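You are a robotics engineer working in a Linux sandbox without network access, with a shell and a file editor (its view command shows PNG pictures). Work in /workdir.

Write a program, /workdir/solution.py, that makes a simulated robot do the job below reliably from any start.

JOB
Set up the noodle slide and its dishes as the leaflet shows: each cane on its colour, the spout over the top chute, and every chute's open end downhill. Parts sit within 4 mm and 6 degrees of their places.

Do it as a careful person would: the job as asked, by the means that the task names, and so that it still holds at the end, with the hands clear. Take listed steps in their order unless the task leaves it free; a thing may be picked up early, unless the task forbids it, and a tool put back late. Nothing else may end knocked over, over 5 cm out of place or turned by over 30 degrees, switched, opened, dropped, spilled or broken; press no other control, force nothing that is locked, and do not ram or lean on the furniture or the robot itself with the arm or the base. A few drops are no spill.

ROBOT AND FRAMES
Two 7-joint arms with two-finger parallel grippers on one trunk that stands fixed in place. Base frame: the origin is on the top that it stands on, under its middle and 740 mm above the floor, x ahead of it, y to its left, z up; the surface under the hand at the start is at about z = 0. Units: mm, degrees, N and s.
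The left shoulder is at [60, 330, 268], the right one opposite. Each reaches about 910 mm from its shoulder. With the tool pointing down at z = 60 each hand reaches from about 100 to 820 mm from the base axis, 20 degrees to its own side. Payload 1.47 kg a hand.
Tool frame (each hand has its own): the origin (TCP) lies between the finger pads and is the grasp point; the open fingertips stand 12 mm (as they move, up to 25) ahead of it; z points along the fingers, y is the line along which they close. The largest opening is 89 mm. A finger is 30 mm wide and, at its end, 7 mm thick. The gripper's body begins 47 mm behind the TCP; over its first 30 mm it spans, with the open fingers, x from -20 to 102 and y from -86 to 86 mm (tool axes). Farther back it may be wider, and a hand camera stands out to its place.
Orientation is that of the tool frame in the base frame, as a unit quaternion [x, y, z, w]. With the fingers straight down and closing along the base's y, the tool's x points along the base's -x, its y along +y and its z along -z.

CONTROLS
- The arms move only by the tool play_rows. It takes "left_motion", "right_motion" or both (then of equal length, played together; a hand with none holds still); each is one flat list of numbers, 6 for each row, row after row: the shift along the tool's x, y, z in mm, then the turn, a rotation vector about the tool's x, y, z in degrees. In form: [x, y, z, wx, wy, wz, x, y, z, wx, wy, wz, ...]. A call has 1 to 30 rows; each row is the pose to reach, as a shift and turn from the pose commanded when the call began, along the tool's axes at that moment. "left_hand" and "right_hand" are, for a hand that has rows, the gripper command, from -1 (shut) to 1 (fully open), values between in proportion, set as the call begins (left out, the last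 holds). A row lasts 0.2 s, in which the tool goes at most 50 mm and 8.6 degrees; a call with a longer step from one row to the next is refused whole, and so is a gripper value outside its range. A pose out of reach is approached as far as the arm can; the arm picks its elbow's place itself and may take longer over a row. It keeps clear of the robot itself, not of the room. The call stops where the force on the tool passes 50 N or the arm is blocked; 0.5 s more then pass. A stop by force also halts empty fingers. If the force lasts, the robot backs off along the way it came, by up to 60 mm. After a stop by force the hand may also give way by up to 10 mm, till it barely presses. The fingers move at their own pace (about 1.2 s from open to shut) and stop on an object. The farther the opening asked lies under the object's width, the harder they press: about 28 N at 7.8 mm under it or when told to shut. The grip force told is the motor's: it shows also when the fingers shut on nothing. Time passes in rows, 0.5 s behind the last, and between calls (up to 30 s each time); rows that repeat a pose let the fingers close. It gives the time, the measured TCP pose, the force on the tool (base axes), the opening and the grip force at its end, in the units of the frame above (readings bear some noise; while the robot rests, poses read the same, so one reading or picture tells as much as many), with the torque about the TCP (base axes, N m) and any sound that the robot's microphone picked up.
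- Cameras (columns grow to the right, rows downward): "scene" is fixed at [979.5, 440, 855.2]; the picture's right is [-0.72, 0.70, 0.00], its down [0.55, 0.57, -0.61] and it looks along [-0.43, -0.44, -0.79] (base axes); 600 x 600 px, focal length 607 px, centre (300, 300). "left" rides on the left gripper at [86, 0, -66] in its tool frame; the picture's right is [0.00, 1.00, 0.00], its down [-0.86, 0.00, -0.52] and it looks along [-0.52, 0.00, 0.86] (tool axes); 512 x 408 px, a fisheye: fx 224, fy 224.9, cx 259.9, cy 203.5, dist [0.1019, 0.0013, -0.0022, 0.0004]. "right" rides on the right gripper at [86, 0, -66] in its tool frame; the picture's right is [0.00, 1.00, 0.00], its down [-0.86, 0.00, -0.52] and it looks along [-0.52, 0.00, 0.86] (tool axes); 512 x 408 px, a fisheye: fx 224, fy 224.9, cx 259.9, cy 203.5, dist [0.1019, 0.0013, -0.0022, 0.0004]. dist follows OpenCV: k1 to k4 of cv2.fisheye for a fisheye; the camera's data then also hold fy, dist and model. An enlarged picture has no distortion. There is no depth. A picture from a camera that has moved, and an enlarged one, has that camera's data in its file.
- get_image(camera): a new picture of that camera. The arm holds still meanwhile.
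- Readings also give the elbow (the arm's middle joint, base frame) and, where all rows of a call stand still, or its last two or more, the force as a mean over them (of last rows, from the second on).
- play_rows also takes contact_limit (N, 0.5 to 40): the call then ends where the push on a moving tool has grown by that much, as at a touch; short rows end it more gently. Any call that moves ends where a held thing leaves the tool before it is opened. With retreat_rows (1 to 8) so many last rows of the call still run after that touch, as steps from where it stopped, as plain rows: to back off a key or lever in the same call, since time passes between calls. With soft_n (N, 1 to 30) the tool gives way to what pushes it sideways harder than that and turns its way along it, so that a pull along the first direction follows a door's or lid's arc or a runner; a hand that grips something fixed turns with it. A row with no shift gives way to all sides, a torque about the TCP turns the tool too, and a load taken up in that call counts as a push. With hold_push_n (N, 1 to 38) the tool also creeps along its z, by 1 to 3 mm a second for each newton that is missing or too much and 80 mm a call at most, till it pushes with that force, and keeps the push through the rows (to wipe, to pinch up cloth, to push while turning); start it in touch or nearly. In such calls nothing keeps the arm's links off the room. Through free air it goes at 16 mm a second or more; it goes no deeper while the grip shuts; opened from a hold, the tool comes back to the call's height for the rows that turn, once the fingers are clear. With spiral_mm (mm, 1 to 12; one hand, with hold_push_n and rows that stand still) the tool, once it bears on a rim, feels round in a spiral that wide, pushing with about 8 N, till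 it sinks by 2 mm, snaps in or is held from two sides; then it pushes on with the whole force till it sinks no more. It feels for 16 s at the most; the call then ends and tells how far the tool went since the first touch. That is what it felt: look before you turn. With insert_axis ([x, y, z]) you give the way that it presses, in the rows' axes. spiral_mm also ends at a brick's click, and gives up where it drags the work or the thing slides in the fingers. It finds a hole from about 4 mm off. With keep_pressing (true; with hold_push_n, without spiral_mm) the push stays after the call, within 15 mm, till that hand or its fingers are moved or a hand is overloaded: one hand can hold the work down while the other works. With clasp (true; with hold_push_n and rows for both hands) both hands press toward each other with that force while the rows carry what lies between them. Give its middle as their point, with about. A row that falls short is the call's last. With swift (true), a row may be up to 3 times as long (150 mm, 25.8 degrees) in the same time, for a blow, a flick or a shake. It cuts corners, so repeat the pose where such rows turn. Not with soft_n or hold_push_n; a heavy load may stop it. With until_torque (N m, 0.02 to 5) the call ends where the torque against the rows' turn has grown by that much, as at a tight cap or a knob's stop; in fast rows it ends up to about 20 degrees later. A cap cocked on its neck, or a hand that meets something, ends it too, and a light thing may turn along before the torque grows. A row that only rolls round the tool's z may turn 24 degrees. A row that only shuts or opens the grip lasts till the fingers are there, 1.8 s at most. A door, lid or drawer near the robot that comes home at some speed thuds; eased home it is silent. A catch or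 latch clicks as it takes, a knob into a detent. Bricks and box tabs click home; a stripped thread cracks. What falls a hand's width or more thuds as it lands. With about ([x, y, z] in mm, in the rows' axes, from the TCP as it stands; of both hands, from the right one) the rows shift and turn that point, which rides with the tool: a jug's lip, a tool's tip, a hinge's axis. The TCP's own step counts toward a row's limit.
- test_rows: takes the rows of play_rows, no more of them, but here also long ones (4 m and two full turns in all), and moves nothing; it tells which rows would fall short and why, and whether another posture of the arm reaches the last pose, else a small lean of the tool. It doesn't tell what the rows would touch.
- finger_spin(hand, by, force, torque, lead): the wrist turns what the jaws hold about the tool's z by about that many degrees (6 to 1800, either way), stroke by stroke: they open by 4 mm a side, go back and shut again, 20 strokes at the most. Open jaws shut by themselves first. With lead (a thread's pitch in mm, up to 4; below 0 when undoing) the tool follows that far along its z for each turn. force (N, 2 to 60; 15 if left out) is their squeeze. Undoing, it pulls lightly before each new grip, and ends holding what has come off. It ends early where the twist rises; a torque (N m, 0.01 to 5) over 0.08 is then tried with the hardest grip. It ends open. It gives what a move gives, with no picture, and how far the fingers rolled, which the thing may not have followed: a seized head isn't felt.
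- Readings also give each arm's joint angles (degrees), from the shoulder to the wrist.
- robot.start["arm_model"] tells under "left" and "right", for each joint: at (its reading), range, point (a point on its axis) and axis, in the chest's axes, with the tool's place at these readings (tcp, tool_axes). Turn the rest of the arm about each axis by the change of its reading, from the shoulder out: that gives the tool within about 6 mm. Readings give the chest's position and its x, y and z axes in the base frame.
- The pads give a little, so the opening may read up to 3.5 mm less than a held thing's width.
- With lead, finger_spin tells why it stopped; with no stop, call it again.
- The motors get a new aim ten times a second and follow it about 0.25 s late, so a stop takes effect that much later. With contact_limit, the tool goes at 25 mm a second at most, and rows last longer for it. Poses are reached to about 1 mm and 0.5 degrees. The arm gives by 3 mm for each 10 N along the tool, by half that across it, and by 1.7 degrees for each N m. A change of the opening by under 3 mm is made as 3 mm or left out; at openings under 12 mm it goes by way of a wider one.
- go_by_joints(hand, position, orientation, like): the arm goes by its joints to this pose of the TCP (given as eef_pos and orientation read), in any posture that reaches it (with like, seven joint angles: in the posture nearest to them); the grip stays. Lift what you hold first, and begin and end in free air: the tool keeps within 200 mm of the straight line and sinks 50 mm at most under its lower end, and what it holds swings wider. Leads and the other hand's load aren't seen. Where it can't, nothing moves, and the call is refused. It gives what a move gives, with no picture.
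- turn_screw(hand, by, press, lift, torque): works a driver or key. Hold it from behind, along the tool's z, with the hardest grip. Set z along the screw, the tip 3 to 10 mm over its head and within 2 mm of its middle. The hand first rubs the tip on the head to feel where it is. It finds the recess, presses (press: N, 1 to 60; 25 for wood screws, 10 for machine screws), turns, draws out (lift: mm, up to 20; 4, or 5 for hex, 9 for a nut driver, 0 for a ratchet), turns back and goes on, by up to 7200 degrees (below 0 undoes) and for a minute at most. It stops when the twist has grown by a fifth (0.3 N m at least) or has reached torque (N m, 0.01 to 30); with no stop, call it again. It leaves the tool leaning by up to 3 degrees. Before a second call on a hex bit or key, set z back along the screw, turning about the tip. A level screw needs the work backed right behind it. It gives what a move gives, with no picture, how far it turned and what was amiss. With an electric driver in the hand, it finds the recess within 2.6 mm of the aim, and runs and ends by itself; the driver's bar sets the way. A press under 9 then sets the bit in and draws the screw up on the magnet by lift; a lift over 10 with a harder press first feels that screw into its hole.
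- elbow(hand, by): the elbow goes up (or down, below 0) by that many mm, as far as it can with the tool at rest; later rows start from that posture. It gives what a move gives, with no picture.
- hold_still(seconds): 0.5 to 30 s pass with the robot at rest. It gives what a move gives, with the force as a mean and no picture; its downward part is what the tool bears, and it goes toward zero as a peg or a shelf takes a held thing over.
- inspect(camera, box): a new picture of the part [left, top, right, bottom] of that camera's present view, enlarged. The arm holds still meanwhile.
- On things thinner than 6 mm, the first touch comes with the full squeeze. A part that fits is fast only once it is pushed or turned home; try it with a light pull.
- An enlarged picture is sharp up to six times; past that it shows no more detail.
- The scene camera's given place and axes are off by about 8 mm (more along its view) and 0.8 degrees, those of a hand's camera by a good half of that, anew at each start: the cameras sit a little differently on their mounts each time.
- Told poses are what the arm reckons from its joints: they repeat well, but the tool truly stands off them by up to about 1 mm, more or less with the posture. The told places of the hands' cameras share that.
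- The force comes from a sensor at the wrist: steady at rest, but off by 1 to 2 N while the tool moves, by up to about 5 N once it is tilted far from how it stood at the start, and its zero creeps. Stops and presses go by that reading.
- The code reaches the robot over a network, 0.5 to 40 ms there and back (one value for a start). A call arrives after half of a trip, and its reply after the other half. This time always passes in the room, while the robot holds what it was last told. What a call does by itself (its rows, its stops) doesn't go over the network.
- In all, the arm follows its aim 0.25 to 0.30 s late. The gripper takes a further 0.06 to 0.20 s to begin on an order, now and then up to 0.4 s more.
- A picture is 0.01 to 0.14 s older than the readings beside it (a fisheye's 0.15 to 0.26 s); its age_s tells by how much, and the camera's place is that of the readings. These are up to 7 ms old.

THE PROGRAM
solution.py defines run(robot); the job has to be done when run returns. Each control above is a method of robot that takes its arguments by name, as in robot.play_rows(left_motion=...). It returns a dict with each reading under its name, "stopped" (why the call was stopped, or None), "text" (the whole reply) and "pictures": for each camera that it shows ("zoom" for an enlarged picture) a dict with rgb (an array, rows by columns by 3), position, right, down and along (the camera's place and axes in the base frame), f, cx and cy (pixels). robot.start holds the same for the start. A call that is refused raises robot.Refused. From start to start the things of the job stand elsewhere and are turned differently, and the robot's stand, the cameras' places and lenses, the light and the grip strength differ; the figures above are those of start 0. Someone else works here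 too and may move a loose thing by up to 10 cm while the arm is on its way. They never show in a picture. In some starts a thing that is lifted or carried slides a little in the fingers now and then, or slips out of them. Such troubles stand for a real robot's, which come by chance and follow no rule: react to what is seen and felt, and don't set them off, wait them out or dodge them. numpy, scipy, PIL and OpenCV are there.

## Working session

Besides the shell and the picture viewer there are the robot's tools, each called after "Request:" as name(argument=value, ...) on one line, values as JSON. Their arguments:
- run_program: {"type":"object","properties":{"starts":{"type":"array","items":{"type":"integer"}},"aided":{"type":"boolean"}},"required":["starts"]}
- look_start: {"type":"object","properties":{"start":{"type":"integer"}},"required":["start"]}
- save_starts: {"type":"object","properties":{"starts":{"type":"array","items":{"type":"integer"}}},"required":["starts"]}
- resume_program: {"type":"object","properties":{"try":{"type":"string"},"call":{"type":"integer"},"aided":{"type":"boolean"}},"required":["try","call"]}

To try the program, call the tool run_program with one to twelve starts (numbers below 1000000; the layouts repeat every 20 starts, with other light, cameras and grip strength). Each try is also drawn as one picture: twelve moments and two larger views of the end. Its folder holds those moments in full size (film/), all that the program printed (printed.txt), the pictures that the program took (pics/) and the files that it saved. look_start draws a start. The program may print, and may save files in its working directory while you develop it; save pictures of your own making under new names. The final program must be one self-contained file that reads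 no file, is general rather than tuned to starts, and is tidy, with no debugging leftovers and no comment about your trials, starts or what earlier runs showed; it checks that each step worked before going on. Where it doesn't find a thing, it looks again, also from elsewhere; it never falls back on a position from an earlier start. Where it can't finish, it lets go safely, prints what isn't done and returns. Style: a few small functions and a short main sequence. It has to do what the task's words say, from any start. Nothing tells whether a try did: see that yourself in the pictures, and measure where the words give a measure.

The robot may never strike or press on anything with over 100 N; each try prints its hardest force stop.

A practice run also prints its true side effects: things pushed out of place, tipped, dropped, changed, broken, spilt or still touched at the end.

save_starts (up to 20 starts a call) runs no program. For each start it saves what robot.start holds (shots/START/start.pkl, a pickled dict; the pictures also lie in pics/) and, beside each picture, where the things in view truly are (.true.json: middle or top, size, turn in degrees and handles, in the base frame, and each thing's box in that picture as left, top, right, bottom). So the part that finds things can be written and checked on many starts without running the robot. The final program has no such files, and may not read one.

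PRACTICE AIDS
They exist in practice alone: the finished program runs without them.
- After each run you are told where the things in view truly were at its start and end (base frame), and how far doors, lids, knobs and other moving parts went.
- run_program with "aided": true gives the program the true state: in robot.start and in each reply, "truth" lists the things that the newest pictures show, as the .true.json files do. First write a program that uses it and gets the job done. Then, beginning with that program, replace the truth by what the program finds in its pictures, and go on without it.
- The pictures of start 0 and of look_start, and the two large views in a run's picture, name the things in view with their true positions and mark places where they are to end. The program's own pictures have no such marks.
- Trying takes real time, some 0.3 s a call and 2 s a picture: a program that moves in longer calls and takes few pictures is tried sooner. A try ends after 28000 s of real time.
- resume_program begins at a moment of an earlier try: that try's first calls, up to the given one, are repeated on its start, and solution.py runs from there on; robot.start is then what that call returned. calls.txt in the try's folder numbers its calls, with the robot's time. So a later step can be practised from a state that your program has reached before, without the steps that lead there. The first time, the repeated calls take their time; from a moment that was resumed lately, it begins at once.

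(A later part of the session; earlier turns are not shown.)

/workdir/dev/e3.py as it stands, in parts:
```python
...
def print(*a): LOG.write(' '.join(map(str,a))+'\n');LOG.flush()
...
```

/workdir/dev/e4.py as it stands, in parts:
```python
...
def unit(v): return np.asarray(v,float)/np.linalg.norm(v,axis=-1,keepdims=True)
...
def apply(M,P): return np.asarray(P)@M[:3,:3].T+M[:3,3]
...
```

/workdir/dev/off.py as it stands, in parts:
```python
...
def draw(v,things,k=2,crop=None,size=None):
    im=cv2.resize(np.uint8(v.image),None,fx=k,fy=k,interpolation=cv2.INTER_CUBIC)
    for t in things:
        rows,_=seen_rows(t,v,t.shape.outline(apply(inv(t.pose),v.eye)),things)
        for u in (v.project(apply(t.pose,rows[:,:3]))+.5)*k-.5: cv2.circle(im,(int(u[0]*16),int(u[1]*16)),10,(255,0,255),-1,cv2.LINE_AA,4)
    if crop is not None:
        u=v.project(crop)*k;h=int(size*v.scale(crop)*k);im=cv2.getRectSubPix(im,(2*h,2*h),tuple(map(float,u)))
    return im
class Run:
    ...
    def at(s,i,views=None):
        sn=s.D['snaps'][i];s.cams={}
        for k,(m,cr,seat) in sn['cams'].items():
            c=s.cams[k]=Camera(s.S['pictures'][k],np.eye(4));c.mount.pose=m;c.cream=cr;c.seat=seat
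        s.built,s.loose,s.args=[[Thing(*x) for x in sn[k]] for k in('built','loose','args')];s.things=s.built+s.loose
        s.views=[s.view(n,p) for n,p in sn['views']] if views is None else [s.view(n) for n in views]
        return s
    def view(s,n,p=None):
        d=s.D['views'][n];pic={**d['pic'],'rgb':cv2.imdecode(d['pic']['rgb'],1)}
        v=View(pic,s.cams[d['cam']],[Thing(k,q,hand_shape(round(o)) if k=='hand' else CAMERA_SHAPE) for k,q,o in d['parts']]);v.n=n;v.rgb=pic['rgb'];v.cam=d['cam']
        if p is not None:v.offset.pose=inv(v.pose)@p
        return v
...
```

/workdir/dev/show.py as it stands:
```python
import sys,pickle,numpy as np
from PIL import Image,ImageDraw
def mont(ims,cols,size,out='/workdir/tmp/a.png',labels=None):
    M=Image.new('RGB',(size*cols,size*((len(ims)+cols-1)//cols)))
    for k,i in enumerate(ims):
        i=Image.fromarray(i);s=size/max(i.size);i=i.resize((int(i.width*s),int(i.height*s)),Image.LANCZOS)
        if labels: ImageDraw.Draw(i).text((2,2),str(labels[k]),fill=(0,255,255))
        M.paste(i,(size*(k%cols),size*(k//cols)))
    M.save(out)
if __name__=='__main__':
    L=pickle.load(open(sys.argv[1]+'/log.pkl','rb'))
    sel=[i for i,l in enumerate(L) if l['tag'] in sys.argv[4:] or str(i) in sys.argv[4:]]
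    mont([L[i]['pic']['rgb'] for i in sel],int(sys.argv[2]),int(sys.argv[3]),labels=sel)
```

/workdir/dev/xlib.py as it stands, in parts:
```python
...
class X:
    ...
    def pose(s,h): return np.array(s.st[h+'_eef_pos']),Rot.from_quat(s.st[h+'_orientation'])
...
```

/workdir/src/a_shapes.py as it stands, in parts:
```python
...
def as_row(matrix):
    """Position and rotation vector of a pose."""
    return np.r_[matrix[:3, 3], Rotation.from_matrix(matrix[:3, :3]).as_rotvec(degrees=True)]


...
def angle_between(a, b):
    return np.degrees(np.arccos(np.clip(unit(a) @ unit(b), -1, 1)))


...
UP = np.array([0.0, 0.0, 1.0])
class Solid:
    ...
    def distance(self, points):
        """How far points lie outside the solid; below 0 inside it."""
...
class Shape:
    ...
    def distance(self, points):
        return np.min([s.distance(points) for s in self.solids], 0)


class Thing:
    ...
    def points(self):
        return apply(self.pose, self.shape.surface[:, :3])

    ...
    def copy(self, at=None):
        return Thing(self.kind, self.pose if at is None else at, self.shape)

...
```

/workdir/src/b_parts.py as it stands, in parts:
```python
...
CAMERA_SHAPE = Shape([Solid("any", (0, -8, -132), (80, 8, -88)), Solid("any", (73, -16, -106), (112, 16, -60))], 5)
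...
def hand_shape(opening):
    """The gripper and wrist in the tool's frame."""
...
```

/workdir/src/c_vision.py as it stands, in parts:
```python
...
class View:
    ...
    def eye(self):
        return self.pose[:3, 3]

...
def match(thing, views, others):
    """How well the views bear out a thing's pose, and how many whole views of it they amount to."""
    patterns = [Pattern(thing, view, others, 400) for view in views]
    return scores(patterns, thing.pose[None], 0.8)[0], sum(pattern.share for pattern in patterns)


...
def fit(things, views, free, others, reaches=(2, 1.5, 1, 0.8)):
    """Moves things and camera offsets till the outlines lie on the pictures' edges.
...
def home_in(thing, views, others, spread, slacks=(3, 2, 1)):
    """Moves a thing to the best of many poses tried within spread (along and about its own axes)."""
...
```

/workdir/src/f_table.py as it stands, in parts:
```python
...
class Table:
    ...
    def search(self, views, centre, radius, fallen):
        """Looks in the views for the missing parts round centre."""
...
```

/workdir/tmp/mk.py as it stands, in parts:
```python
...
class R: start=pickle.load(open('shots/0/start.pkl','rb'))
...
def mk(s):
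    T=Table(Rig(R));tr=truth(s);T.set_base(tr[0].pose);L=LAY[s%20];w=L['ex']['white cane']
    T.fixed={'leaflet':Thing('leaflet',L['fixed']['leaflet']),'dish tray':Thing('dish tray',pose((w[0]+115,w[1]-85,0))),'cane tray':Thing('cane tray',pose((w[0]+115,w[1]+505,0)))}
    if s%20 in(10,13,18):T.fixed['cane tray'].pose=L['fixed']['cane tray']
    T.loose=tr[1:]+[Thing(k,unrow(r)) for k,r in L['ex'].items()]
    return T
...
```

```bash
cd /workdir; ./lq 022_start75 570 582 1| cut -c1-200; ./lq 022_start85 611 622 1| cut -c1-200; ./lq 022_start85 101 112 1| cut -c1-200; grep FIXED runs/022_start73/log.txt; grep -h "stopped" runs/022_start73/log.txt | tail -6 | cut -c1-150; cat dev/snap.py; ./py dev/snap.py 022_start73 2 560 266
```

```text
>> advance s250 call 584 <spout 
 PLAN right <spout [322.1 -301.4 19.4 -6.6 56.9 6.7] > w 12/34 seatc 0 src [323.5 -313.3 37.7 -1.7 14.8 -83.4] roll 254 dst [487.2 -395.7 44.4 -16.8 0 -0] roll 172
 585 1097.00 r 1 right_hand [329.6 -520.5 360 -0.2 0.1 94.6] F [-0.5 -0.4 0.2] w 35.6 
 590 1106.10 r 7 [325 -325.6 84.2 -1.7 14.7 -83.3] F [-0.3 -0.7 0.2] w 35.6 
 = pin_down s253-254 <spout [322.3 -301.9 21.2 -7.2 56.8 7] > v197,v198 3 -> 0.78
 593 1108.40 r 2 [325.3 -325.6 85.9 -2.2 14.4 -82.9] F [-0.5 -0.8 0.1] w 35.6 
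 594 1111.20 r 11 cl [323.7 -313.2 39.8 -2 14 -82.9] F [-0.3 -0.8 0.2] w 35.6 
 = pin_down s255-256 <spout [321.8 -299.1 20.5 -7.9 56.8 7.2] > v199 3 -> 0.69
 596 1112.80 r 1 right_hand [323.5 -313.2 39.8 -2.1 14 -82.9] F [-0.5 -0.8 0] w 35.6 
>> advance s268 call 621 <spout 
 PLAN right <spout [298.7 -293.9 19.3 4.4 57.1 -4] > w 12/34 seatc 0 src [297.8 -306.2 37.4 1.2 16.1 -94.4] roll 264 dst [486.5 -394.8 44.4 -16.8 0 -0] roll 172
 622 1114.70 r 1 right_hand [330.4 -519.8 360.3 0.1 0.2 94.8] F [0.6 -0.7 -1.2] w 33.9 
 627 1124.00 r 7 [297.2 -319.8 83.4 1.3 16.2 -94.4] F [0.5 -0.3 -0.7] w 33.9 
 = pin_down s271-272 <spout [301.3 -293.8 19.3 5 57.1 -4.8] > v204,v205 3 -> 0.80
 630 1126.50 r 2 [299.8 -319.2 83.5 1.1 15.7 -94.9] F [0.5 -0.6 -0.7] w 33.9 
 631 1129.30 r 11 cl [300 -306.4 37.7 0.7 15.4 -95.1] F [0.5 -0.6 -0.8] w 33.9 
 = pin_down s273-274 <spout [301.6 -291.2 17.7 4.7 57.1 175.2] > v206 3 -> 0.89
>> advance s14 call 101 <basin 
 PLAN right <basin [663.2 -237.9 7 -0 -0 -92.4] > w 6/28 seatc 0 src [618.1 -242.6 49.9 0 0 -84.1] roll 273 dst [586.6 -100.8 59 -0 0 -83.2] roll 287
 102 218.60 r 1 right_hand [330.5 -519.3 359.8 -0.2 -0 94.6] F [-0.3 -0.5 0.2] w 28.5 
 107 228.50 r 6 [617.2 -242.9 97.9 0.1 0.1 -84] F [-0.1 -0.5 0.1] w 28.5 
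 = pin_down s17-18 <basin [661 -242.2 4.2 -0.4 -0.3 -92.6] > v30,v31 3 -> 0.45
 110 230.20 r 2 [615.3 -247.2 94.7 0.2 0.1 -84] F [0.1 -0.6 0.3] w 28.5 
 111 232.40 r 11 cl [615.9 -247 64.6 0.1 0.1 -84] F [-0.4 -1 1.1] w 28.5 stopped in row 8 touch
 112 234.10 r 6 [615.2 -247.6 113.2 0.2 0.1 -84] F [-0.1 -0.7 -0.1] w 28.5 
FIXED <base [508.3 -71.   -0.   -0.   -0.  -85.1] > <leaflet [313.3 -77.7   6.8  -0.4   0.   -2.3] > <dish tray [ 505.1 -364.8   -0.    -0.     0.    -0. ] > <cane tray [510.8 226.   -0.   -0.   -0.    0.5] >
    . 624 1129.50 r 11 contact_limit [ 293.2 -320.8   62.    -7.1  -20.7  -57.9] F [1.1 0.8 0.2] w 63.6 el 563 [  3 -17  13 165 -19  46  91] stopped i
    . 660 1255.10 r 11 contact_limit [ 291.9 -321.9   61.5   -5.   -19.8  -58.5] F [1.  0.5 0.4] w 63.6 el 561 [  3 -20  13 167 -19  44  91] stopped i
    . 696 1355.70 r 11 contact_limit [ 291.5 -322.1   62.8   -5.1  -20.2  -58.2] F [0.9 0.5 0.6] w 63.6 el 561 [  3 -20  13 167 -19  44  91] stopped i
    . 732 1431.40 r 11 contact_limit [ 290.5 -324.    57.1   -5.   -19.6  -58.5] F [1.1 0.6 0.8] w 63.6 el 561 [  2 -19  13 168 -20  42  91] stopped i
    . 777 1558.20 r 30 contact_limit [ 372.6 -449.1   44.1  -16.3    0.2   -0.6] F [0.5 1.3 0.6] w 41.2 el 554 [ -8   6  -9 142  -5  47 -13] stopped i
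    . 819 1641.30 r 17 contact_limit [561.9  44.4 241.9  54.3 -10.3 167.9] F [ 0.9 -0.4  1.1] w 40.9 el 422 [-64 -57  97 117 -44  16 -67] stopped in r
from off import *
# snap.py run cols size snap[:views,..] ...
r=Run(sys.argv[1]);ims=[];lab=[]
for a in sys.argv[4:]:
    if '_' in a: r=Run(a);continue
    if a=='f': ims.append(r.D['final']);lab.append(a);continue
    i,_,vs=a.partition(':');r.at(int(i),[int(x) for x in vs.split(',')] if vs else None)
    T=r.args+[t for t in r.things if all(t.kind!=x.kind or gap(t.pose,x.pose)>15 for x in r.args)]
    for v in r.views: ims.append(draw(v,T,int(sys.argv[3])/v.size[0]));lab.append(f's{i} v{v.n}')
mont(ims,int(sys.argv[2]),int(sys.argv[3]),labels=lab)
```

View /workdir/tmp/a.png

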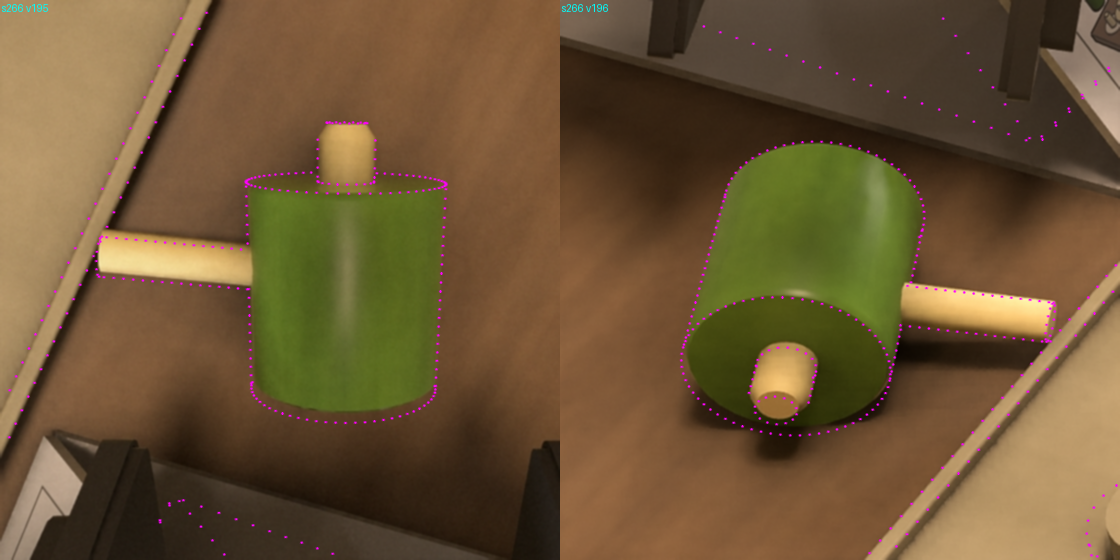

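```bash
cd /workdir; grep -h FIXED runs/022_*/log.txt | sed 's/.*<leaflet//;s/> <dish.*//' | paste - - ; ./py dev/snap.py 022_start73 3 600 5:7,8,9 022_start85 5:7,8,9
```

```text
 [363.9   1.2   6.2  -0.    0.3   1.8] 	 [357.7   2.9   5.7  -0.4   0.1  -2. ] 
 [368.8  17.8   6.5  -0.3   0.1   1.9] 	 [365.7 -73.5   5.6  -0.6   0.2   1.7] 
 [352.7  -8.7   6.5  -0.6   0.1   4. ] 	 [347.2 -39.    6.   -0.4   0.1   0.1] 
 [353.2   9.3   4.6  -0.2  -0.1  -3.9] 	 [316.2  49.7   8.4  -0.1   0.1   1.6] 
 [313.3 -77.7   6.8  -0.4   0.   -2.3] 	 [353.7 -32.8   6.8  -0.2  -0.1  -0.9] 
 [353.7 -12.2   5.7  -0.5   0.1  -0.5] 	 [344.2 -25.4   6.3  -0.1   0.2   0.5] 
```

View /workdir/tmp/a.png

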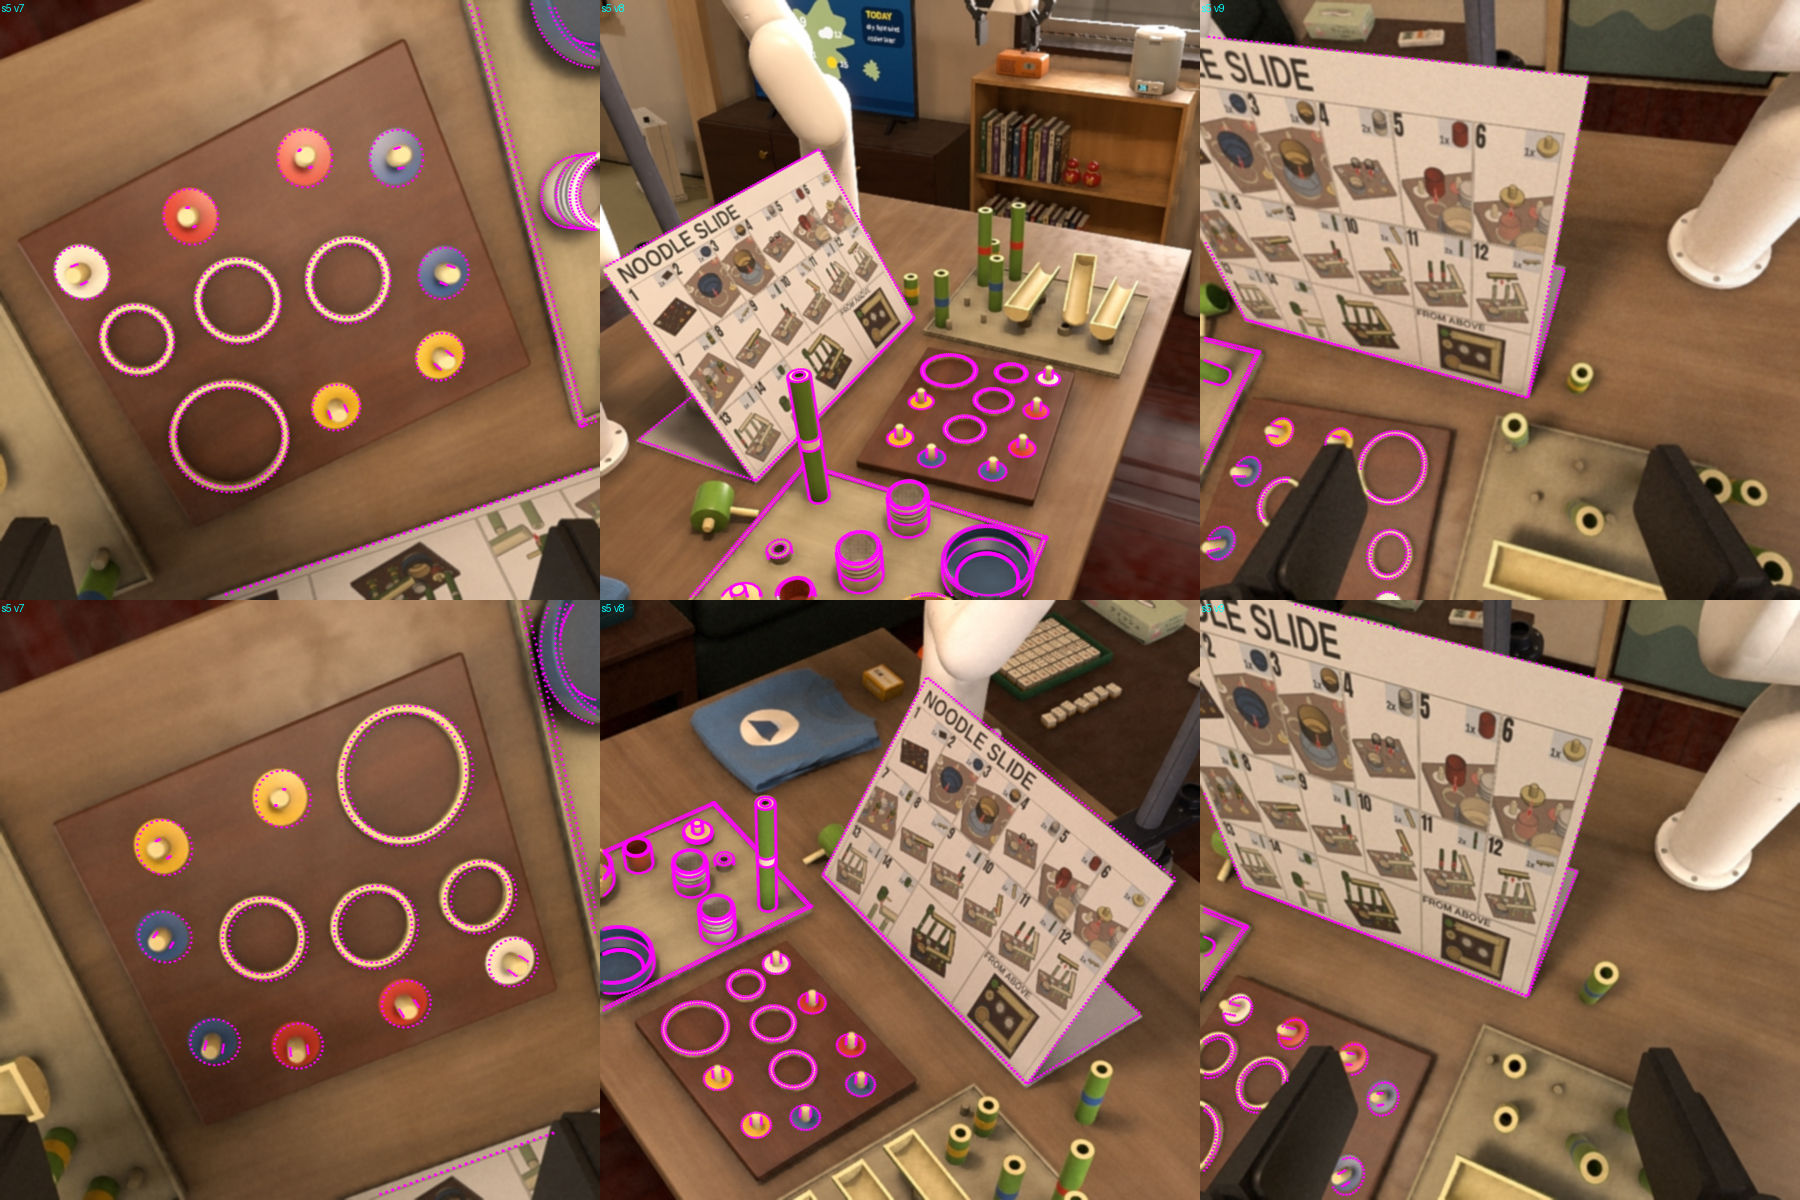

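```bash
cd /workdir; cat > tmp/t27.py <<'E'
from off import *
r=Run('022_start73');r.at(266);L=[t for t in r.things if t.kind=='leaflet'][0]
def unrow(r,sign=1):
    zx,zy=np.radians(r[3:5]);z=unit([zx,zy,sign*np.sqrt(max(1-zx*zx-zy*zy,1e-4))]);c,s=np.cos(np.radians(r[5])),np.sin(np.radians(r[5]))
    x=unit([c,s,-(c*z[0]+s*z[1])/z[2]]);M=pose(r[:3]);M[:3,:3]=np.c_[x,np.cross(z,x),z];return M
tool=unrow(np.array([293.2,-320.8,62,-7.1,-20.7,-57.9]),-1)
for t in r.things:
    for n,sh in(('hand',hand_shape(64)),('cam',CAMERA_SHAPE)):
        d=sh.distance(apply(inv(tool),t.points))
        if d.min()<30:print(t.kind,n,d.min().round(1),t.points[d.argmin()],apply(inv(tool),t.points[d.argmin()]))
ims=[]
for i in (261,266,269,270):
    r.at(i)
    for v in r.views[:1 if i!=270 else 0]+(r.views[1:4] if i==270 else []):ims.append(draw(v,r.things,600/v.size[0]))
mont(ims,3,600)
E
./py tmp/t27.py
```

```text
leaflet hand 10.7 [ 227.26 -284.36  139.44] [-44.31  62.03 -76.57]
spout hand 19.4 [ 273.68 -339.78   37.23] [-0.71 17.87 32.16]
```

View /workdir/tmp/a.png

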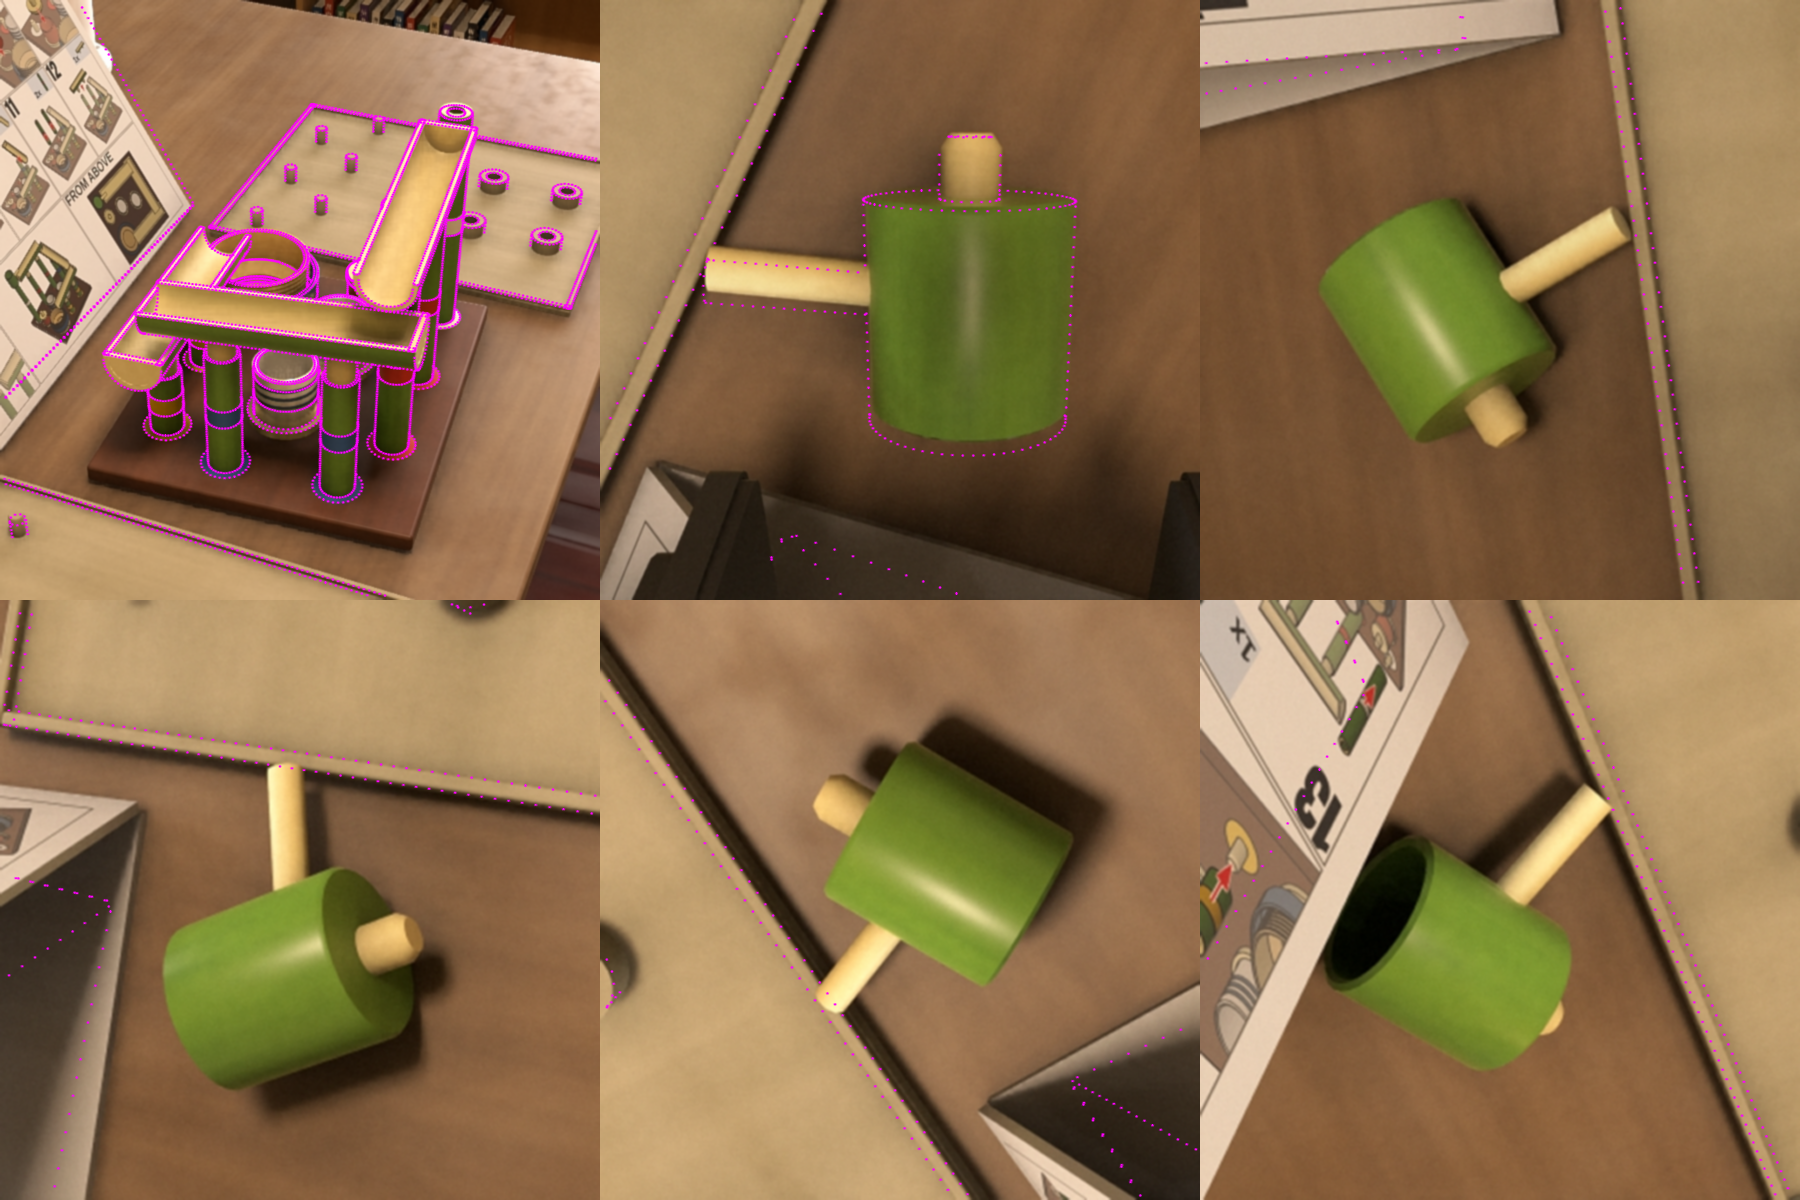

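```bash
cd /workdir; cat > tmp/t28.py <<'E'
from off import *
for name in sys.argv[1:]:
    r=Run(name);L=None;last=None;out=[]
    for i,sn in enumerate(r.D['snaps']):
        if sn['name']!='watch':continue
        r.at(i)
        if L is None:L=[t for t in r.things if t.kind=='leaflet'][0];L0=L.pose.copy();last=np.zeros(3)
        n=r.views[0].n;vs=r.views+[r.view(k) for k in(n+1,n+2) if k<len(r.D['views']) and r.D['views'][k]['cam']=='scene' and r.D['views'][k-1]['cam']=='scene']
        o=[t for t in r.things if t.kind!='leaflet']
        home_in(L,vs,o,(8,8,0,0,0,2.5),(4,2,1));fit([L],vs,{L:(3,3,0,0,0,1)},o)
        d=as_row(inv(L0)@L.pose)[[0,1,5]]
        if norm((d-last)*(1,1,3))>1.5:out.append(f"call {sn['call']} {d.round(1)} {match(L,vs,o)[0]:.2f}");last=d
    print(name,*out,'%.2f'%match(L,vs,o)[0],flush=True)
E
(./py tmp/t28.py 022_start{73,70,60,62,64,66} > tmp/o1 & ./py tmp/t28.py 022_start{67,68,75,77,85} > tmp/o2; wait); cat tmp/o1 tmp/o2
```

```text
022_start73 call 105 [18.  -3.1  5. ] 0.94 call 649 [13.5 -2.8  4.1] 0.94 call 685 [12.7 -4.1  4.1] 0.94 call 757 [11.4 -8.3  4.1] 0.94 call 800 [14.9 -8.2  5.1] 0.95 call 828 [17.  -8.4  5.7] 0.97 0.97
022_start70 call 133 [  7.7 -22.    0.4] 0.81 call 170 [  7.8 -31.    0.4] 0.97 0.96
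022_start60 call 91 [ 1.8 -0.1  0.2] 0.97 0.98
022_start62 0.98
022_start64 call 113 [1.3 1.2 0.1] 0.97 0.97
022_start66 call 101 [2.5 1.4 0.2] 0.98 0.99
022_start67 0.99
022_start68 call 99 [ 0.1 -2.6  0. ] 0.93 0.99
022_start75 0.99
022_start77 call 111 [ 1.4 -0.7 -0.3] 0.97 call 674 [ 6.9 -9.2  1.2] 0.83 call 710 [ 16.7 -21.8   0.1] 0.92 0.92
022_start85 call 99 [ 4.3  2.1 -0.1] 0.96 0.99
```

```bash
cd /workdir; cat > tmp/t29.py <<'E'
exec(open('tmp/mk.py').read())
import re
AM=R.start['arm_model'];CH=np.array(R.start['chest position'])
def fk(h,j):
    m=AM[h];M=np.eye(4);Ms=[]
    for i in range(7):
        p=np.array(m['point'][i])+CH;M=M@pose(p,np.array(m['axis'][i])*(j[i]-m['at'][i]))@pose(-p);Ms.append(M)
    P=np.array([apply(Ms[i],np.array(m['point'][i])+CH) for i in range(7)]+[apply(M,np.array(m['tcp'])+CH)]);A=np.array([Ms[i][:3,:3]@m['axis'][i] for i in range(7)])
    return P,A
def calls(name):
    for l in open(f'runs/{name}/log.txt'):
        m=re.match(r'    \. (\d+) \S+ ([lr]) (\S+) .*?\[([^\]]*)\] F .* el \d+ \[([^\]]*)\]',l)
        if m: yield int(m[1]),{'l':'left','r':'right'}[m[2]],np.array(m[4].split(),float),np.array(m[5].split(),float)
def leaf(name):
    l=[l for l in open(f'runs/{name}/log.txt') if l.startswith('FIXED')][0];return Thing('leaflet',unrow(np.array(re.search(r'leaflet \[([^\]]*)',l)[1].split(),float)))
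if __name__=='__main__':
  print(AM['right']);
  for name,a,b in(('022_start70',36,133),('022_start73',36,105),('022_start85',36,99),('022_start62',36,99),('022_start77',620,710)):
    K=KDTree(leaf(name).points);res=[]
    for n,h,p,j in calls(name):
        if a<=n<=b:
            P,A=fk(h,j);d=[K.query(np.linspace(P[i],P[k],30))[0].min() for i,k in((1,3),(3,5),(5,7))]
            hs=[K.query(P[1]+s*60*A[1])[0] for s in(1,-1)]
            res.append((min(*d,*hs),n,h,np.round(d),np.round(hs),p[:5].round(),j))
    print(name)
    for r in sorted(res,key=lambda r:r[0])[:5]:print('  ',*r[1:])
E
./py tmp/t29.py | sed 's/\. /  /g;s/  */ /g'
```

```text
{'at': [60.76, -28.68, -23.6, 125.59, -11.14, 81.15, -138.41], 'range': [[-175.0, 175.0], [-116.0, 118.0], [-175.0, 175.0], [-3.0, 181.0], [-175.0, 175.0], [-95.0, 178.0], [-175.0, 175.0]], 'point': [[60.0, -330.0, 0.0], [60.0, -330.0, 0.0], [-8.7, -452.7, 257.1], [30.3, -426.1, 280.2], [302.4, -205.3, 302.9], [302.4, -205.3, 302.9], [359.3, -154.8, 206.0]], 'axis': [[0.0, 0.0, 1.0], [-0.8726, 0.4885, 0.0], [-0.2344, -0.4187, 0.8774], [-0.6281, 0.7541, 0.1921], [0.7398, 0.6552, -0.153], [-0.6628, 0.7488, 0.0011], [0.0, 0.0015, -1.0]], 'slides': [False, False, False, False, False, False, False], 'tcp': [359.3, -154.6, 56.2], 'tool_axes': [[-1.0, 0.0012, 0.0], [0.0012, 1.0, 0.0015], [0.0, 0.0015, -1.0]]}
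022_start70
 104 left [123 319 328.] [183 64.] [408 475 319 -2 -40.] [ -45 1 2 105 30 105 -163.]
 97 left [123 334 248.] [182 67.] [212 494 316 5 -41.] [ -38 -20 -27 126 16 111 -163.]
 132 left [123 326 331.] [180 70.] [330 520 360 0 -0.] [ -32 -28 -2 121 0 86 -129.]
 40 left [123 329 332.] [179 73.] [330 520 360 0 -0.] [ -28 -28 -5 121 -2 86 -127.]
 99 left [123 329 225.] [179 75.] [268 436 329 2 -31.] [ -26 -34 -18 131 15 100 -112.]
022_start73
 58 right [104 316 405.] [ 44 164.] [ 406 -600 316 4 41.] [ -64 18 11 85 28 110 -155.]
 67 right [104 314 305.] [ 46 163.] [ 378 -476 337 0 30.] [-51 -10 9 111 24 100 -84.]
 60 right [103 308 401.] [ 47 163.] [ 477 -520 333 2 27.] [-49 6 13 93 22 94 -98.]
 70 right [104 305 240.] [ 48 162.] [ 243 -488 339 20 17.] [-48 -46 -12 139 18 90 -11.]
 68 right [104 326 303.] [ 48 162.] [ 261 -550 333 24 30.] [-47 -23 -23 126 27 96 -71.]
022_start85
 69 right [164 325 264.] [104 224.] [ 392 -397 330 -3 33.] [-55 -14 20 116 31 101 -92.]
 58 right [163 327 445.] [105 223.] [ 502 -565 317 1 41.] [ -47 27 4 71 32 110 -152.]
 74 right [164 309 106.] [160 188.] [ 255 -277 338 10 -14.] [ 21 -59 8 143 -10 92 119.]
 70 right [164 351 261.] [107 222.] [ 270 -476 326 22 35.] [-39 -33 -24 136 28 96 -77.]
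 76 right [164 310 108.] [167 181.] [ 267 -240 344 9 -12.] [ 28 -51 6 139 -10 91 85.]
022_start62
 61 right [188 348 422.] [128 248.] [ 500 -501 332 1 27.] [-48 8 16 91 21 94 -97.]
 58 right [188 350 393.] [128 248.] [ 464 -495 322 1 28.] [ -49 2 14 100 23 93 -106.]
 81 left [188 342 310.] [248 128.] [465 393 323 -6 -37.] [ -52 2 24 103 31 99 -162.]
 45 right [188 359 360.] [131 247.] [ 330 -519 360 0 0.] [ -32 -28 -2 121 0 86 -128.]
 66 right [188 358 358.] [131 247.] [ 330 -520 359 0 -0.] [ -32 -28 -2 122 -1 86 -128.]
022_start77
 645 right [ 44 100 206.] [199 172.] [ 476 -379 44 -39 -26.] [ 52 73 -65 89 24 96 105.]
 647 right [ 44 100 202.] [199 172.] [ 477 -377 44 -39 -25.] [ 52 73 -65 89 24 97 105.]
 648 right [ 45 113 219.] [195 177.] [ 509 -355 72 -39 -26.] [ 48 72 -65 77 23 104 107.]
 646 right [ 47 103 206.] [199 172.] [ 477 -378 45 -39 -25.] [ 52 72 -65 89 24 96 105.]
 644 right [ 57 113 219.] [200 171.] [ 474 -383 85 -39 -26.] [ 53 69 -68 90 21 99 104.]
```

```bash
cd /workdir; cat > tmp/t30.py <<'E'
__name__='x';exec(open('tmp/t29.py').read())
T=mk(0);n=0;H=Counter()
for d in sorted(glob.glob('runs/022_*')):
    name=d[5:];out=[];K=KDTree(leaf(name).points)
    for c,h,p,j in calls(name):
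        P,A=fk(h,j);S,E,W=P[1],P[3],P[5];o=unit(W-S);e=unit(E-S-(E-S)@o*o);u=unit(UP-o[2]*o);sw=angle_between(e,u);H[int(sw//15*15)]+=1
        if sw>50:out.append((c,h[0],round(sw),round(E[2]),round(K.query(np.linspace(S,E,20))[0].min())))
    print(name,len(out),out[:1],max(out,key=lambda o:o[2]) if out else '')
print(sorted(H.items()))
E
./py tmp/t30.py; ./lq 022_start64 524 600 1 | cut -c1-220 | grep -v "pin_down" | head -48
```

```text
022_start60 7 [(598, 'r', 57, 413, 154)] (605, 'r', 121, 360, 92)
022_start62 0 [] 
022_start63 0 [] 
022_start64 2 [(582, 'l', 177, 299, 175)] (589, 'l', 179, 298, 180)
022_start66 0 [] 
022_start67 0 [] 
022_start68 0 [] 
022_start70 0 [] 
022_start73 7 [(814, 'r', 54, 444, 102)] (819, 'r', 58, 422, 102)
022_start75 0 [] 
022_start77 8 [(640, 'r', 60, 366, 65)] (640, 'r', 60, 366, 65)
022_start85 0 [] 
[(0, 5296), (15, 351), (30, 32), (45, 28), (60, 3), (120, 1), (165, 2)]
>> advance s222 call 536 <chute 
 PLAN left <chute [539.2 224.9 5.6 -0.2 -0.1 90] > w 40/62 seatc 0 src [539 224.8 52.7 0.2 0.1 -90] roll 102 dst [512.4 -61.6 191.1 0 0 -84.9] roll 136
 537 960.00 l 1 left_hand [329.9 520.1 360.2 -0.2 0 -94.9] F [0.1 0.5 0.1] w 61.7 
 540 965.90 l 6 [538.8 224.4 100.7 0.3 0 -89.8] F [0.1 0.2 0.3] w 61.7 
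 543 967.70 l 2 [539.5 225.5 101.6 1 0.2 -89.8] F [0.1 0.2 0.3] w 61.7 
 544 970.50 l 11 cl [540.1 225.1 53.4 1 0.2 -89.8] F [-0.1 0.3 0.5] w 61.7 
 546 972.90 l 1 left_hand [539.9 224.8 53.8 0.7 0.4 -89.8] F [0.3 0.2 0.7] w 39.6 
 547 974.60 l 6 [539.9 224.7 78 0.7 0.4 -89.8] F [0 0.3 -0.1] w 39.6 
 548 977.30 l 21 [539.7 224.6 193.2 0.9 0.4 -89.9] F [-0.1 0.4 0.1] w 0.0 stopped in row 6 (left hand): the held thing left the tool; the commanded pose is now the measured one stopped in ro
!! advance it slipped out of the fingers
 549 978.30 l 2 [539.1 224.8 264.1 1 0.3 -89.8] F [0.1 0.4 0.2] w 0.0 
 = base s229 v179 moved [-0.07, 0.04, -0.01] 0.80 0.59 0.79 0.90 0.87 0.53 0.83 0.76 0.77 0.79 0.85 0.85 0.73 0.77 0.75
 557 988.40 l 1 left_hand [446.9 252.4 345.7 0.2 -13.2 -150.1] F [0.3 0.6 0.3] w 88.8 
>> search s230 call 565 v181,v182,v183,v184 [539.7 224.6 0] 150
 + <chute [534.9 246.3 14.1 55.3 -3.4 86.6] > loose
>> advance s235 call 580 <chute 
 PLAN left <chute [534.9 246.3 14.1 55.3 -3.4 86.6] > w 9/19 seatc 0 src [578.4 243.4 46.7 -37 2.5 -93.4] roll 96 dst [491.9 -63.5 194.4 32.7 2.9 -84.9] roll 147
 581 1053.70 l 1 left_hand [539.4 91.5 360 11.4 8.6 -64.5] F [0.3 0.1 0.2] w 19.7 
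 582 1056.20 l 10 [605.2 233.9 97 -35.1 3 -92.6] F [-0.1 0.2 -0.1] w 19.7 left hand out of reach, approached as far as the arm can=row 9 (row 9: the arm is stretched; short by 16.0 mm and 3.
 miss False [-4.3 -7.4 13.8] [1.2 -2.5 0.8]
!! advance the left arm did not get through
 583 1059.10 l 9 [397.4 448.4 294.1 -9 0.5 -97.9] F [0.3 0.5 0.4] w 19.7 
 = base s238 v190 moved [-0.01, 0.0, 0.0] 0.80 0.59 0.80 0.89 0.89 0.53 0.83 0.77 0.77 0.79 0.85 0.85 0.73 0.76 0.75
>> advance s239 call 587 <chute 
 PLAN left <chute [534.9 246.3 14.1 55.3 -3.4 86.6] > w 9/19 seatc 6 src [578.4 243.4 46.7 -37 2.5 86.6] roll 276 dst [655.5 225.4 57.4 32.9 -0 89.9] roll 286
 589 1069.60 l 24 [602.4 247.9 89.8 -36.3 2.6 82.8] F [0 0.1 0.7] w 19.2 left hand out of reach, approached as far as the arm can=row 23 (row 23: the arm is stretched; short by 12.0 mm and 5
 miss False [-7.1 6.6 6.6] [-3 -0.8 -3.8]
!! advance the left arm did not get through
 590 1074.50 l 21 [396.9 452.1 291.8 -9.3 0.6 -54.6] F [0.1 0.2 0.6] w 19.7 
 = base s242 v193 moved [0.04, -0.03, 0.0] 0.80 0.59 0.78 0.88 0.89 0.53 0.83 0.77 0.77 0.79 0.85 0.85 0.74 0.76 0.75
>> advance s243 call 594 <chute 
 PLAN left <chute [534.9 246.3 14.1 55.3 -3.4 86.6] > w 9/19 seatc 0 src [578.4 243.4 46.7 -37 2.5 -93.4] roll 96 dst [491.9 -63.4 194.4 32.7 2.9 -84.9] roll 147
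 596 1082.80 l 11 [601.5 246.8 88.6 -36.4 2.7 -93.8] F [0.2 0.2 0.4] w 19.7 left hand out of reach, approached as far as the arm can=row 10 (row 10: the arm is stretched; short by 11.0 mm an
 miss False [-8 5.5 5.4] [-0.1 -0.8 -0.4]
!! advance the left arm did not get through
 597 1085.50 l 9 [397 452.7 291.6 -9.4 0.5 -98.3] F [-0.1 0.3 0.3] w 19.7 
 = base s246 v196 moved [0.0, -0.02, 0.01] 0.79 0.59 0.79 0.89 0.89 0.54 0.83 0.77 0.77 0.79 0.86 0.85 0.73 0.76 0.75
>> advance s247 call 601 <chute 
 PLAN left <chute [534.9 246.3 14.1 55.3 -3.4 86.6] > w 9/19 seatc 0 src [579.9 252.9 47.9 -33.8 -26.4 -72.9] roll 103 dst [490.3 -54.1 195.6 30.9 -26 -103.2] roll 128
 603 1094.50 l 10 [607.5 274.5 79.3 -33.9 -26.1 -73.3] F [-0.1 0.8 0.7] w 19.7 
 606 1096.20 l 2 [608.1 275.5 79.5 -33.6 -26.4 -72.8] F [-0.1 0.6 0.6] w 19.7 
 607 1099.00 l 11 cl [579.4 252.8 47.8 -33.6 -26.4 -72.8] F [-0.1 0.4 0.7] w 19.7 
 609 1100.70 l 1 left_hand [579.4 253 48.4 -33.4 -26.5 -72.5] F [-1.1 0.5 4] w 8.9 
```

```bash
cd /workdir; ./lq 022_start64 600 625 1 | cut -c1-200 | grep -v "pin_down"; ./lq 022_start64 625 800 | cut -c1-170 | grep -v "= base\|= sink"
```

```text
 609 1100.70 l 1 left_hand [579.4 253 48.4 -33.4 -26.5 -72.5] F [-1.1 0.5 4] w 8.9 
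 610 1102.50 l 6 [579.3 252.9 71.7 -33.5 -26.6 -72.6] F [0.2 0.6 0] w 8.9 
 611 1110.90 l 24 [490.1 -54 232.2 30.6 -26.3 -103.3] F [-0.6 0.4 -0.3] w 8.9 
 612 1112.70 l 6 cl [491.6 -54.7 220.2 30.9 -25.9 -103.1] F [1.7 0 0.2] w 8.9 
 = align s254-255 <chute [509.8 -63.6 164.2 0.6 -1.6 94] > v202,v203 3 -> 0.72
 615 1118.30 l 2 [495.3 -49.9 226.3 32 -26.6 -102.2] F [2.4 0.7 1.6] w 8.9 
 = align s256-257 <chute [514.2 -59 169.7 0.4 0.2 95.4] > v204,v205 6 -> 0.70
 618 1124.10 l 2 [489.7 -50.8 210 31.4 -26.5 -102.5] F [-0.1 1.7 -2.5] w 7.2 
 miss False [-3.5 1.9 -6.5] [0.3 0.8 -0.2]
 619 1127.40 l 13 cl [494.2 -55.6 200.5 32.4 -26.7 -103.3] F [0.1 0.5 -0.6] w 6.5 stopped in row 13 touch
 = sink True
 620 1128.50 l 1 left_hand [493.6 -56.4 200.4 32.4 -26.7 -103.3] F [0.3 0.6 -0.1] w 18.7 
 621 1136.40 l 5 [466.3 -33.8 232.7 32.4 -26.7 -103.3] F [0.1 0.1 -0.1] w 18.7 
 = align s260-261 <chute [529.3 -58.5 144.9 -3.4 -7 94.7] > v206,v207 -> 0.15
>> recheck s262 call 623 <chute [514.2 -64.6 144.3 -0.8 -0.1 94.7] >
 624 1166.10 l 1 [466.5 -33.8 266.6 32.4 -26.8 -103.3] F [0 0.3 -0.2] w 18.7 
 630 1179.30 r 1 right_hand [528.8 -150.2 332.1 -12.4 29.3 165.7] F [0.4 0.1 -0.3] w 88.8 
 = pin_down s264-265 <chute [510.2 -77.3 142.7 0.9 15.6 94.8] > v208,v209,v210 -> 0.12
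>> recheck s268 call 639 <red cane [508.8 -22 16 0 -0 95.1] >
 = pin_down s270-271 <red cane [524.6 15.4 19.3 -7.1 -12.9 94.7] > v213,v214,v215 -> 0.16
>> search s273 call 659 v216,v217,v218,v219 [513.8 -65.2 0] 150
 = pin_down s275-276 <chute [520.4 -79.5 31.7 -25.2 35.4 20.1] > v220,v221,v222,v223,v224 -> 0.67
 + <chute [520.4 -79.5 31.7 -25.2 35.4 20.1] > loose
>> search s278 call 686 v225,v226,v227,v228 [508.8 -22 0] 150
 = pin_down s280-281 <red cane [548.1 -69.6 26.8 -54.2 18.5 -108.9] > v229,v230,v231,v232,v233 -> 0.69
 + <red cane [415.6 -24.4 26.5 54.2 -18.5 71.1] > loose
>> advance s283 call 699 <red cane 
 PLAN left <chute [520.4 -79.5 31.7 -25.2 35.4 20.1] > w 9/19 seatc 0 src [492 -64.9 79.7 36.1 1.2 25.2] roll 262 dst [517.8 232.1 59.7 30.9 -19.6 -101.9] roll 77
 = pin_down s286-287 <chute [521.5 -80.2 33 -25.6 35.6 20.1] > v234,v235 3 -> 0.73
 = pin_down s288-289 <chute [523.8 -79.1 29.9 -26.3 34.5 20.1] > v236 3 -> 0.65
 = align s290-291 <chute [545.4 223.2 32.1 -5.2 4.2 -89.7] > v237,v238 3 -> 0.74
 = align s292-293 <chute [539.9 225.1 30.7 -0 0.1 -90.2] > v239,v240 6 -> 0.73
 = align s296-297 <chute [540.5 225.4 6.5 -0.3 0.1 -90.3] > v241,v242 -> 0.77
>> recheck s298 call 728 <chute [540.6 225.3 6.3 0 0.2 -90.3] >
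 = pin_down s300-301 <chute [539.8 225.3 6.3 -0 0.2 -90.2] > v243,v244,v245 -> 0.80
 + <chute [539.8 225.3 6.3 -0 0.2 -90.2] > loose
>> advance s304 call 742 <red cane 
 PLAN right <red cane [415.6 -24.4 26.5 54.2 -18.5 71.1] > w 24/46 seatc 6 src [434 -30.6 47.3 14.1 -4.8 -18.9] roll 245 dst [621.1 -428.8 126.6 -14.3 -53.5 75] roll 105
 = pin_down s307-308 <red cane [549.8 -69.1 27.2 -54.2 18.5 -108.8] > v249,v250 3 -> 0.77
 = pin_down s309-310 <red cane [550.5 -69.4 26.5 -54.2 18.5 -108.7] > v251 3 -> 0.78
 = align s311-312 <red cane [614.4 -450 27.4 -0.2 0 7.8] > v252,v253 3 -> 0.82
 = align s315-316 <red cane [615.1 -449.2 5.6 0.3 0.5 3.4] > v254,v255 -> 0.81
>> recheck s317 call 765 <red cane [616 -448.4 5.2 -0.1 0.1 7.8] >
 = pin_down s319-320 <red cane [618 -445.7 6.3 0.1 -0.2 8.3] > v256,v257,v258 -> 0.68
 + <red cane [618 -445.7 6.3 0.1 -0.2 8.3] > loose
>> advance s323 call 784 <red cane 
 PLAN right <red cane [618 -445.7 6.3 0.1 -0.2 8.3] > w 24/46 seatc 0 src [618.2 -446.2 132.9 -0.1 0.2 -69.4] roll 238 dst [508.8 -21.9 142.6 -0 0 -73.5] roll 288
 = pin_down s326-327 <red cane [617.9 -445.8 5.4 0.2 -1 16.7] > v262,v263 3 -> 0.71
 = pin_down s328-329 <red cane [618.7 -448.5 5 -0.1 0.2 6.7] > v264 3 -> 0.57
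 = align s330-331 <red cane [509 -23.4 47.9 0.2 1.5 4.3] > v265,v266 3 -> 0.68
 = align s334-335 <red cane [509.1 -22 16.1 -0 0.3 4.8] > v267,v268 -> 0.66
 + <red cane [509.1 -22 16.1 -0 0.3 4.8] > BUILT [0.3 -0.2 0.1 -0 0.3 0]
>> advance s337 call 816 <chute 
 PLAN left <chute [539.8 225.3 6.3 -0 0.2 -90.2] > w 40/62 seatc 0 src [539.8 225.4 43.4 0 -0.2 89.8] roll 282 dst [512.5 -61.8 181.1 -0 0 -84.9] roll 136
```

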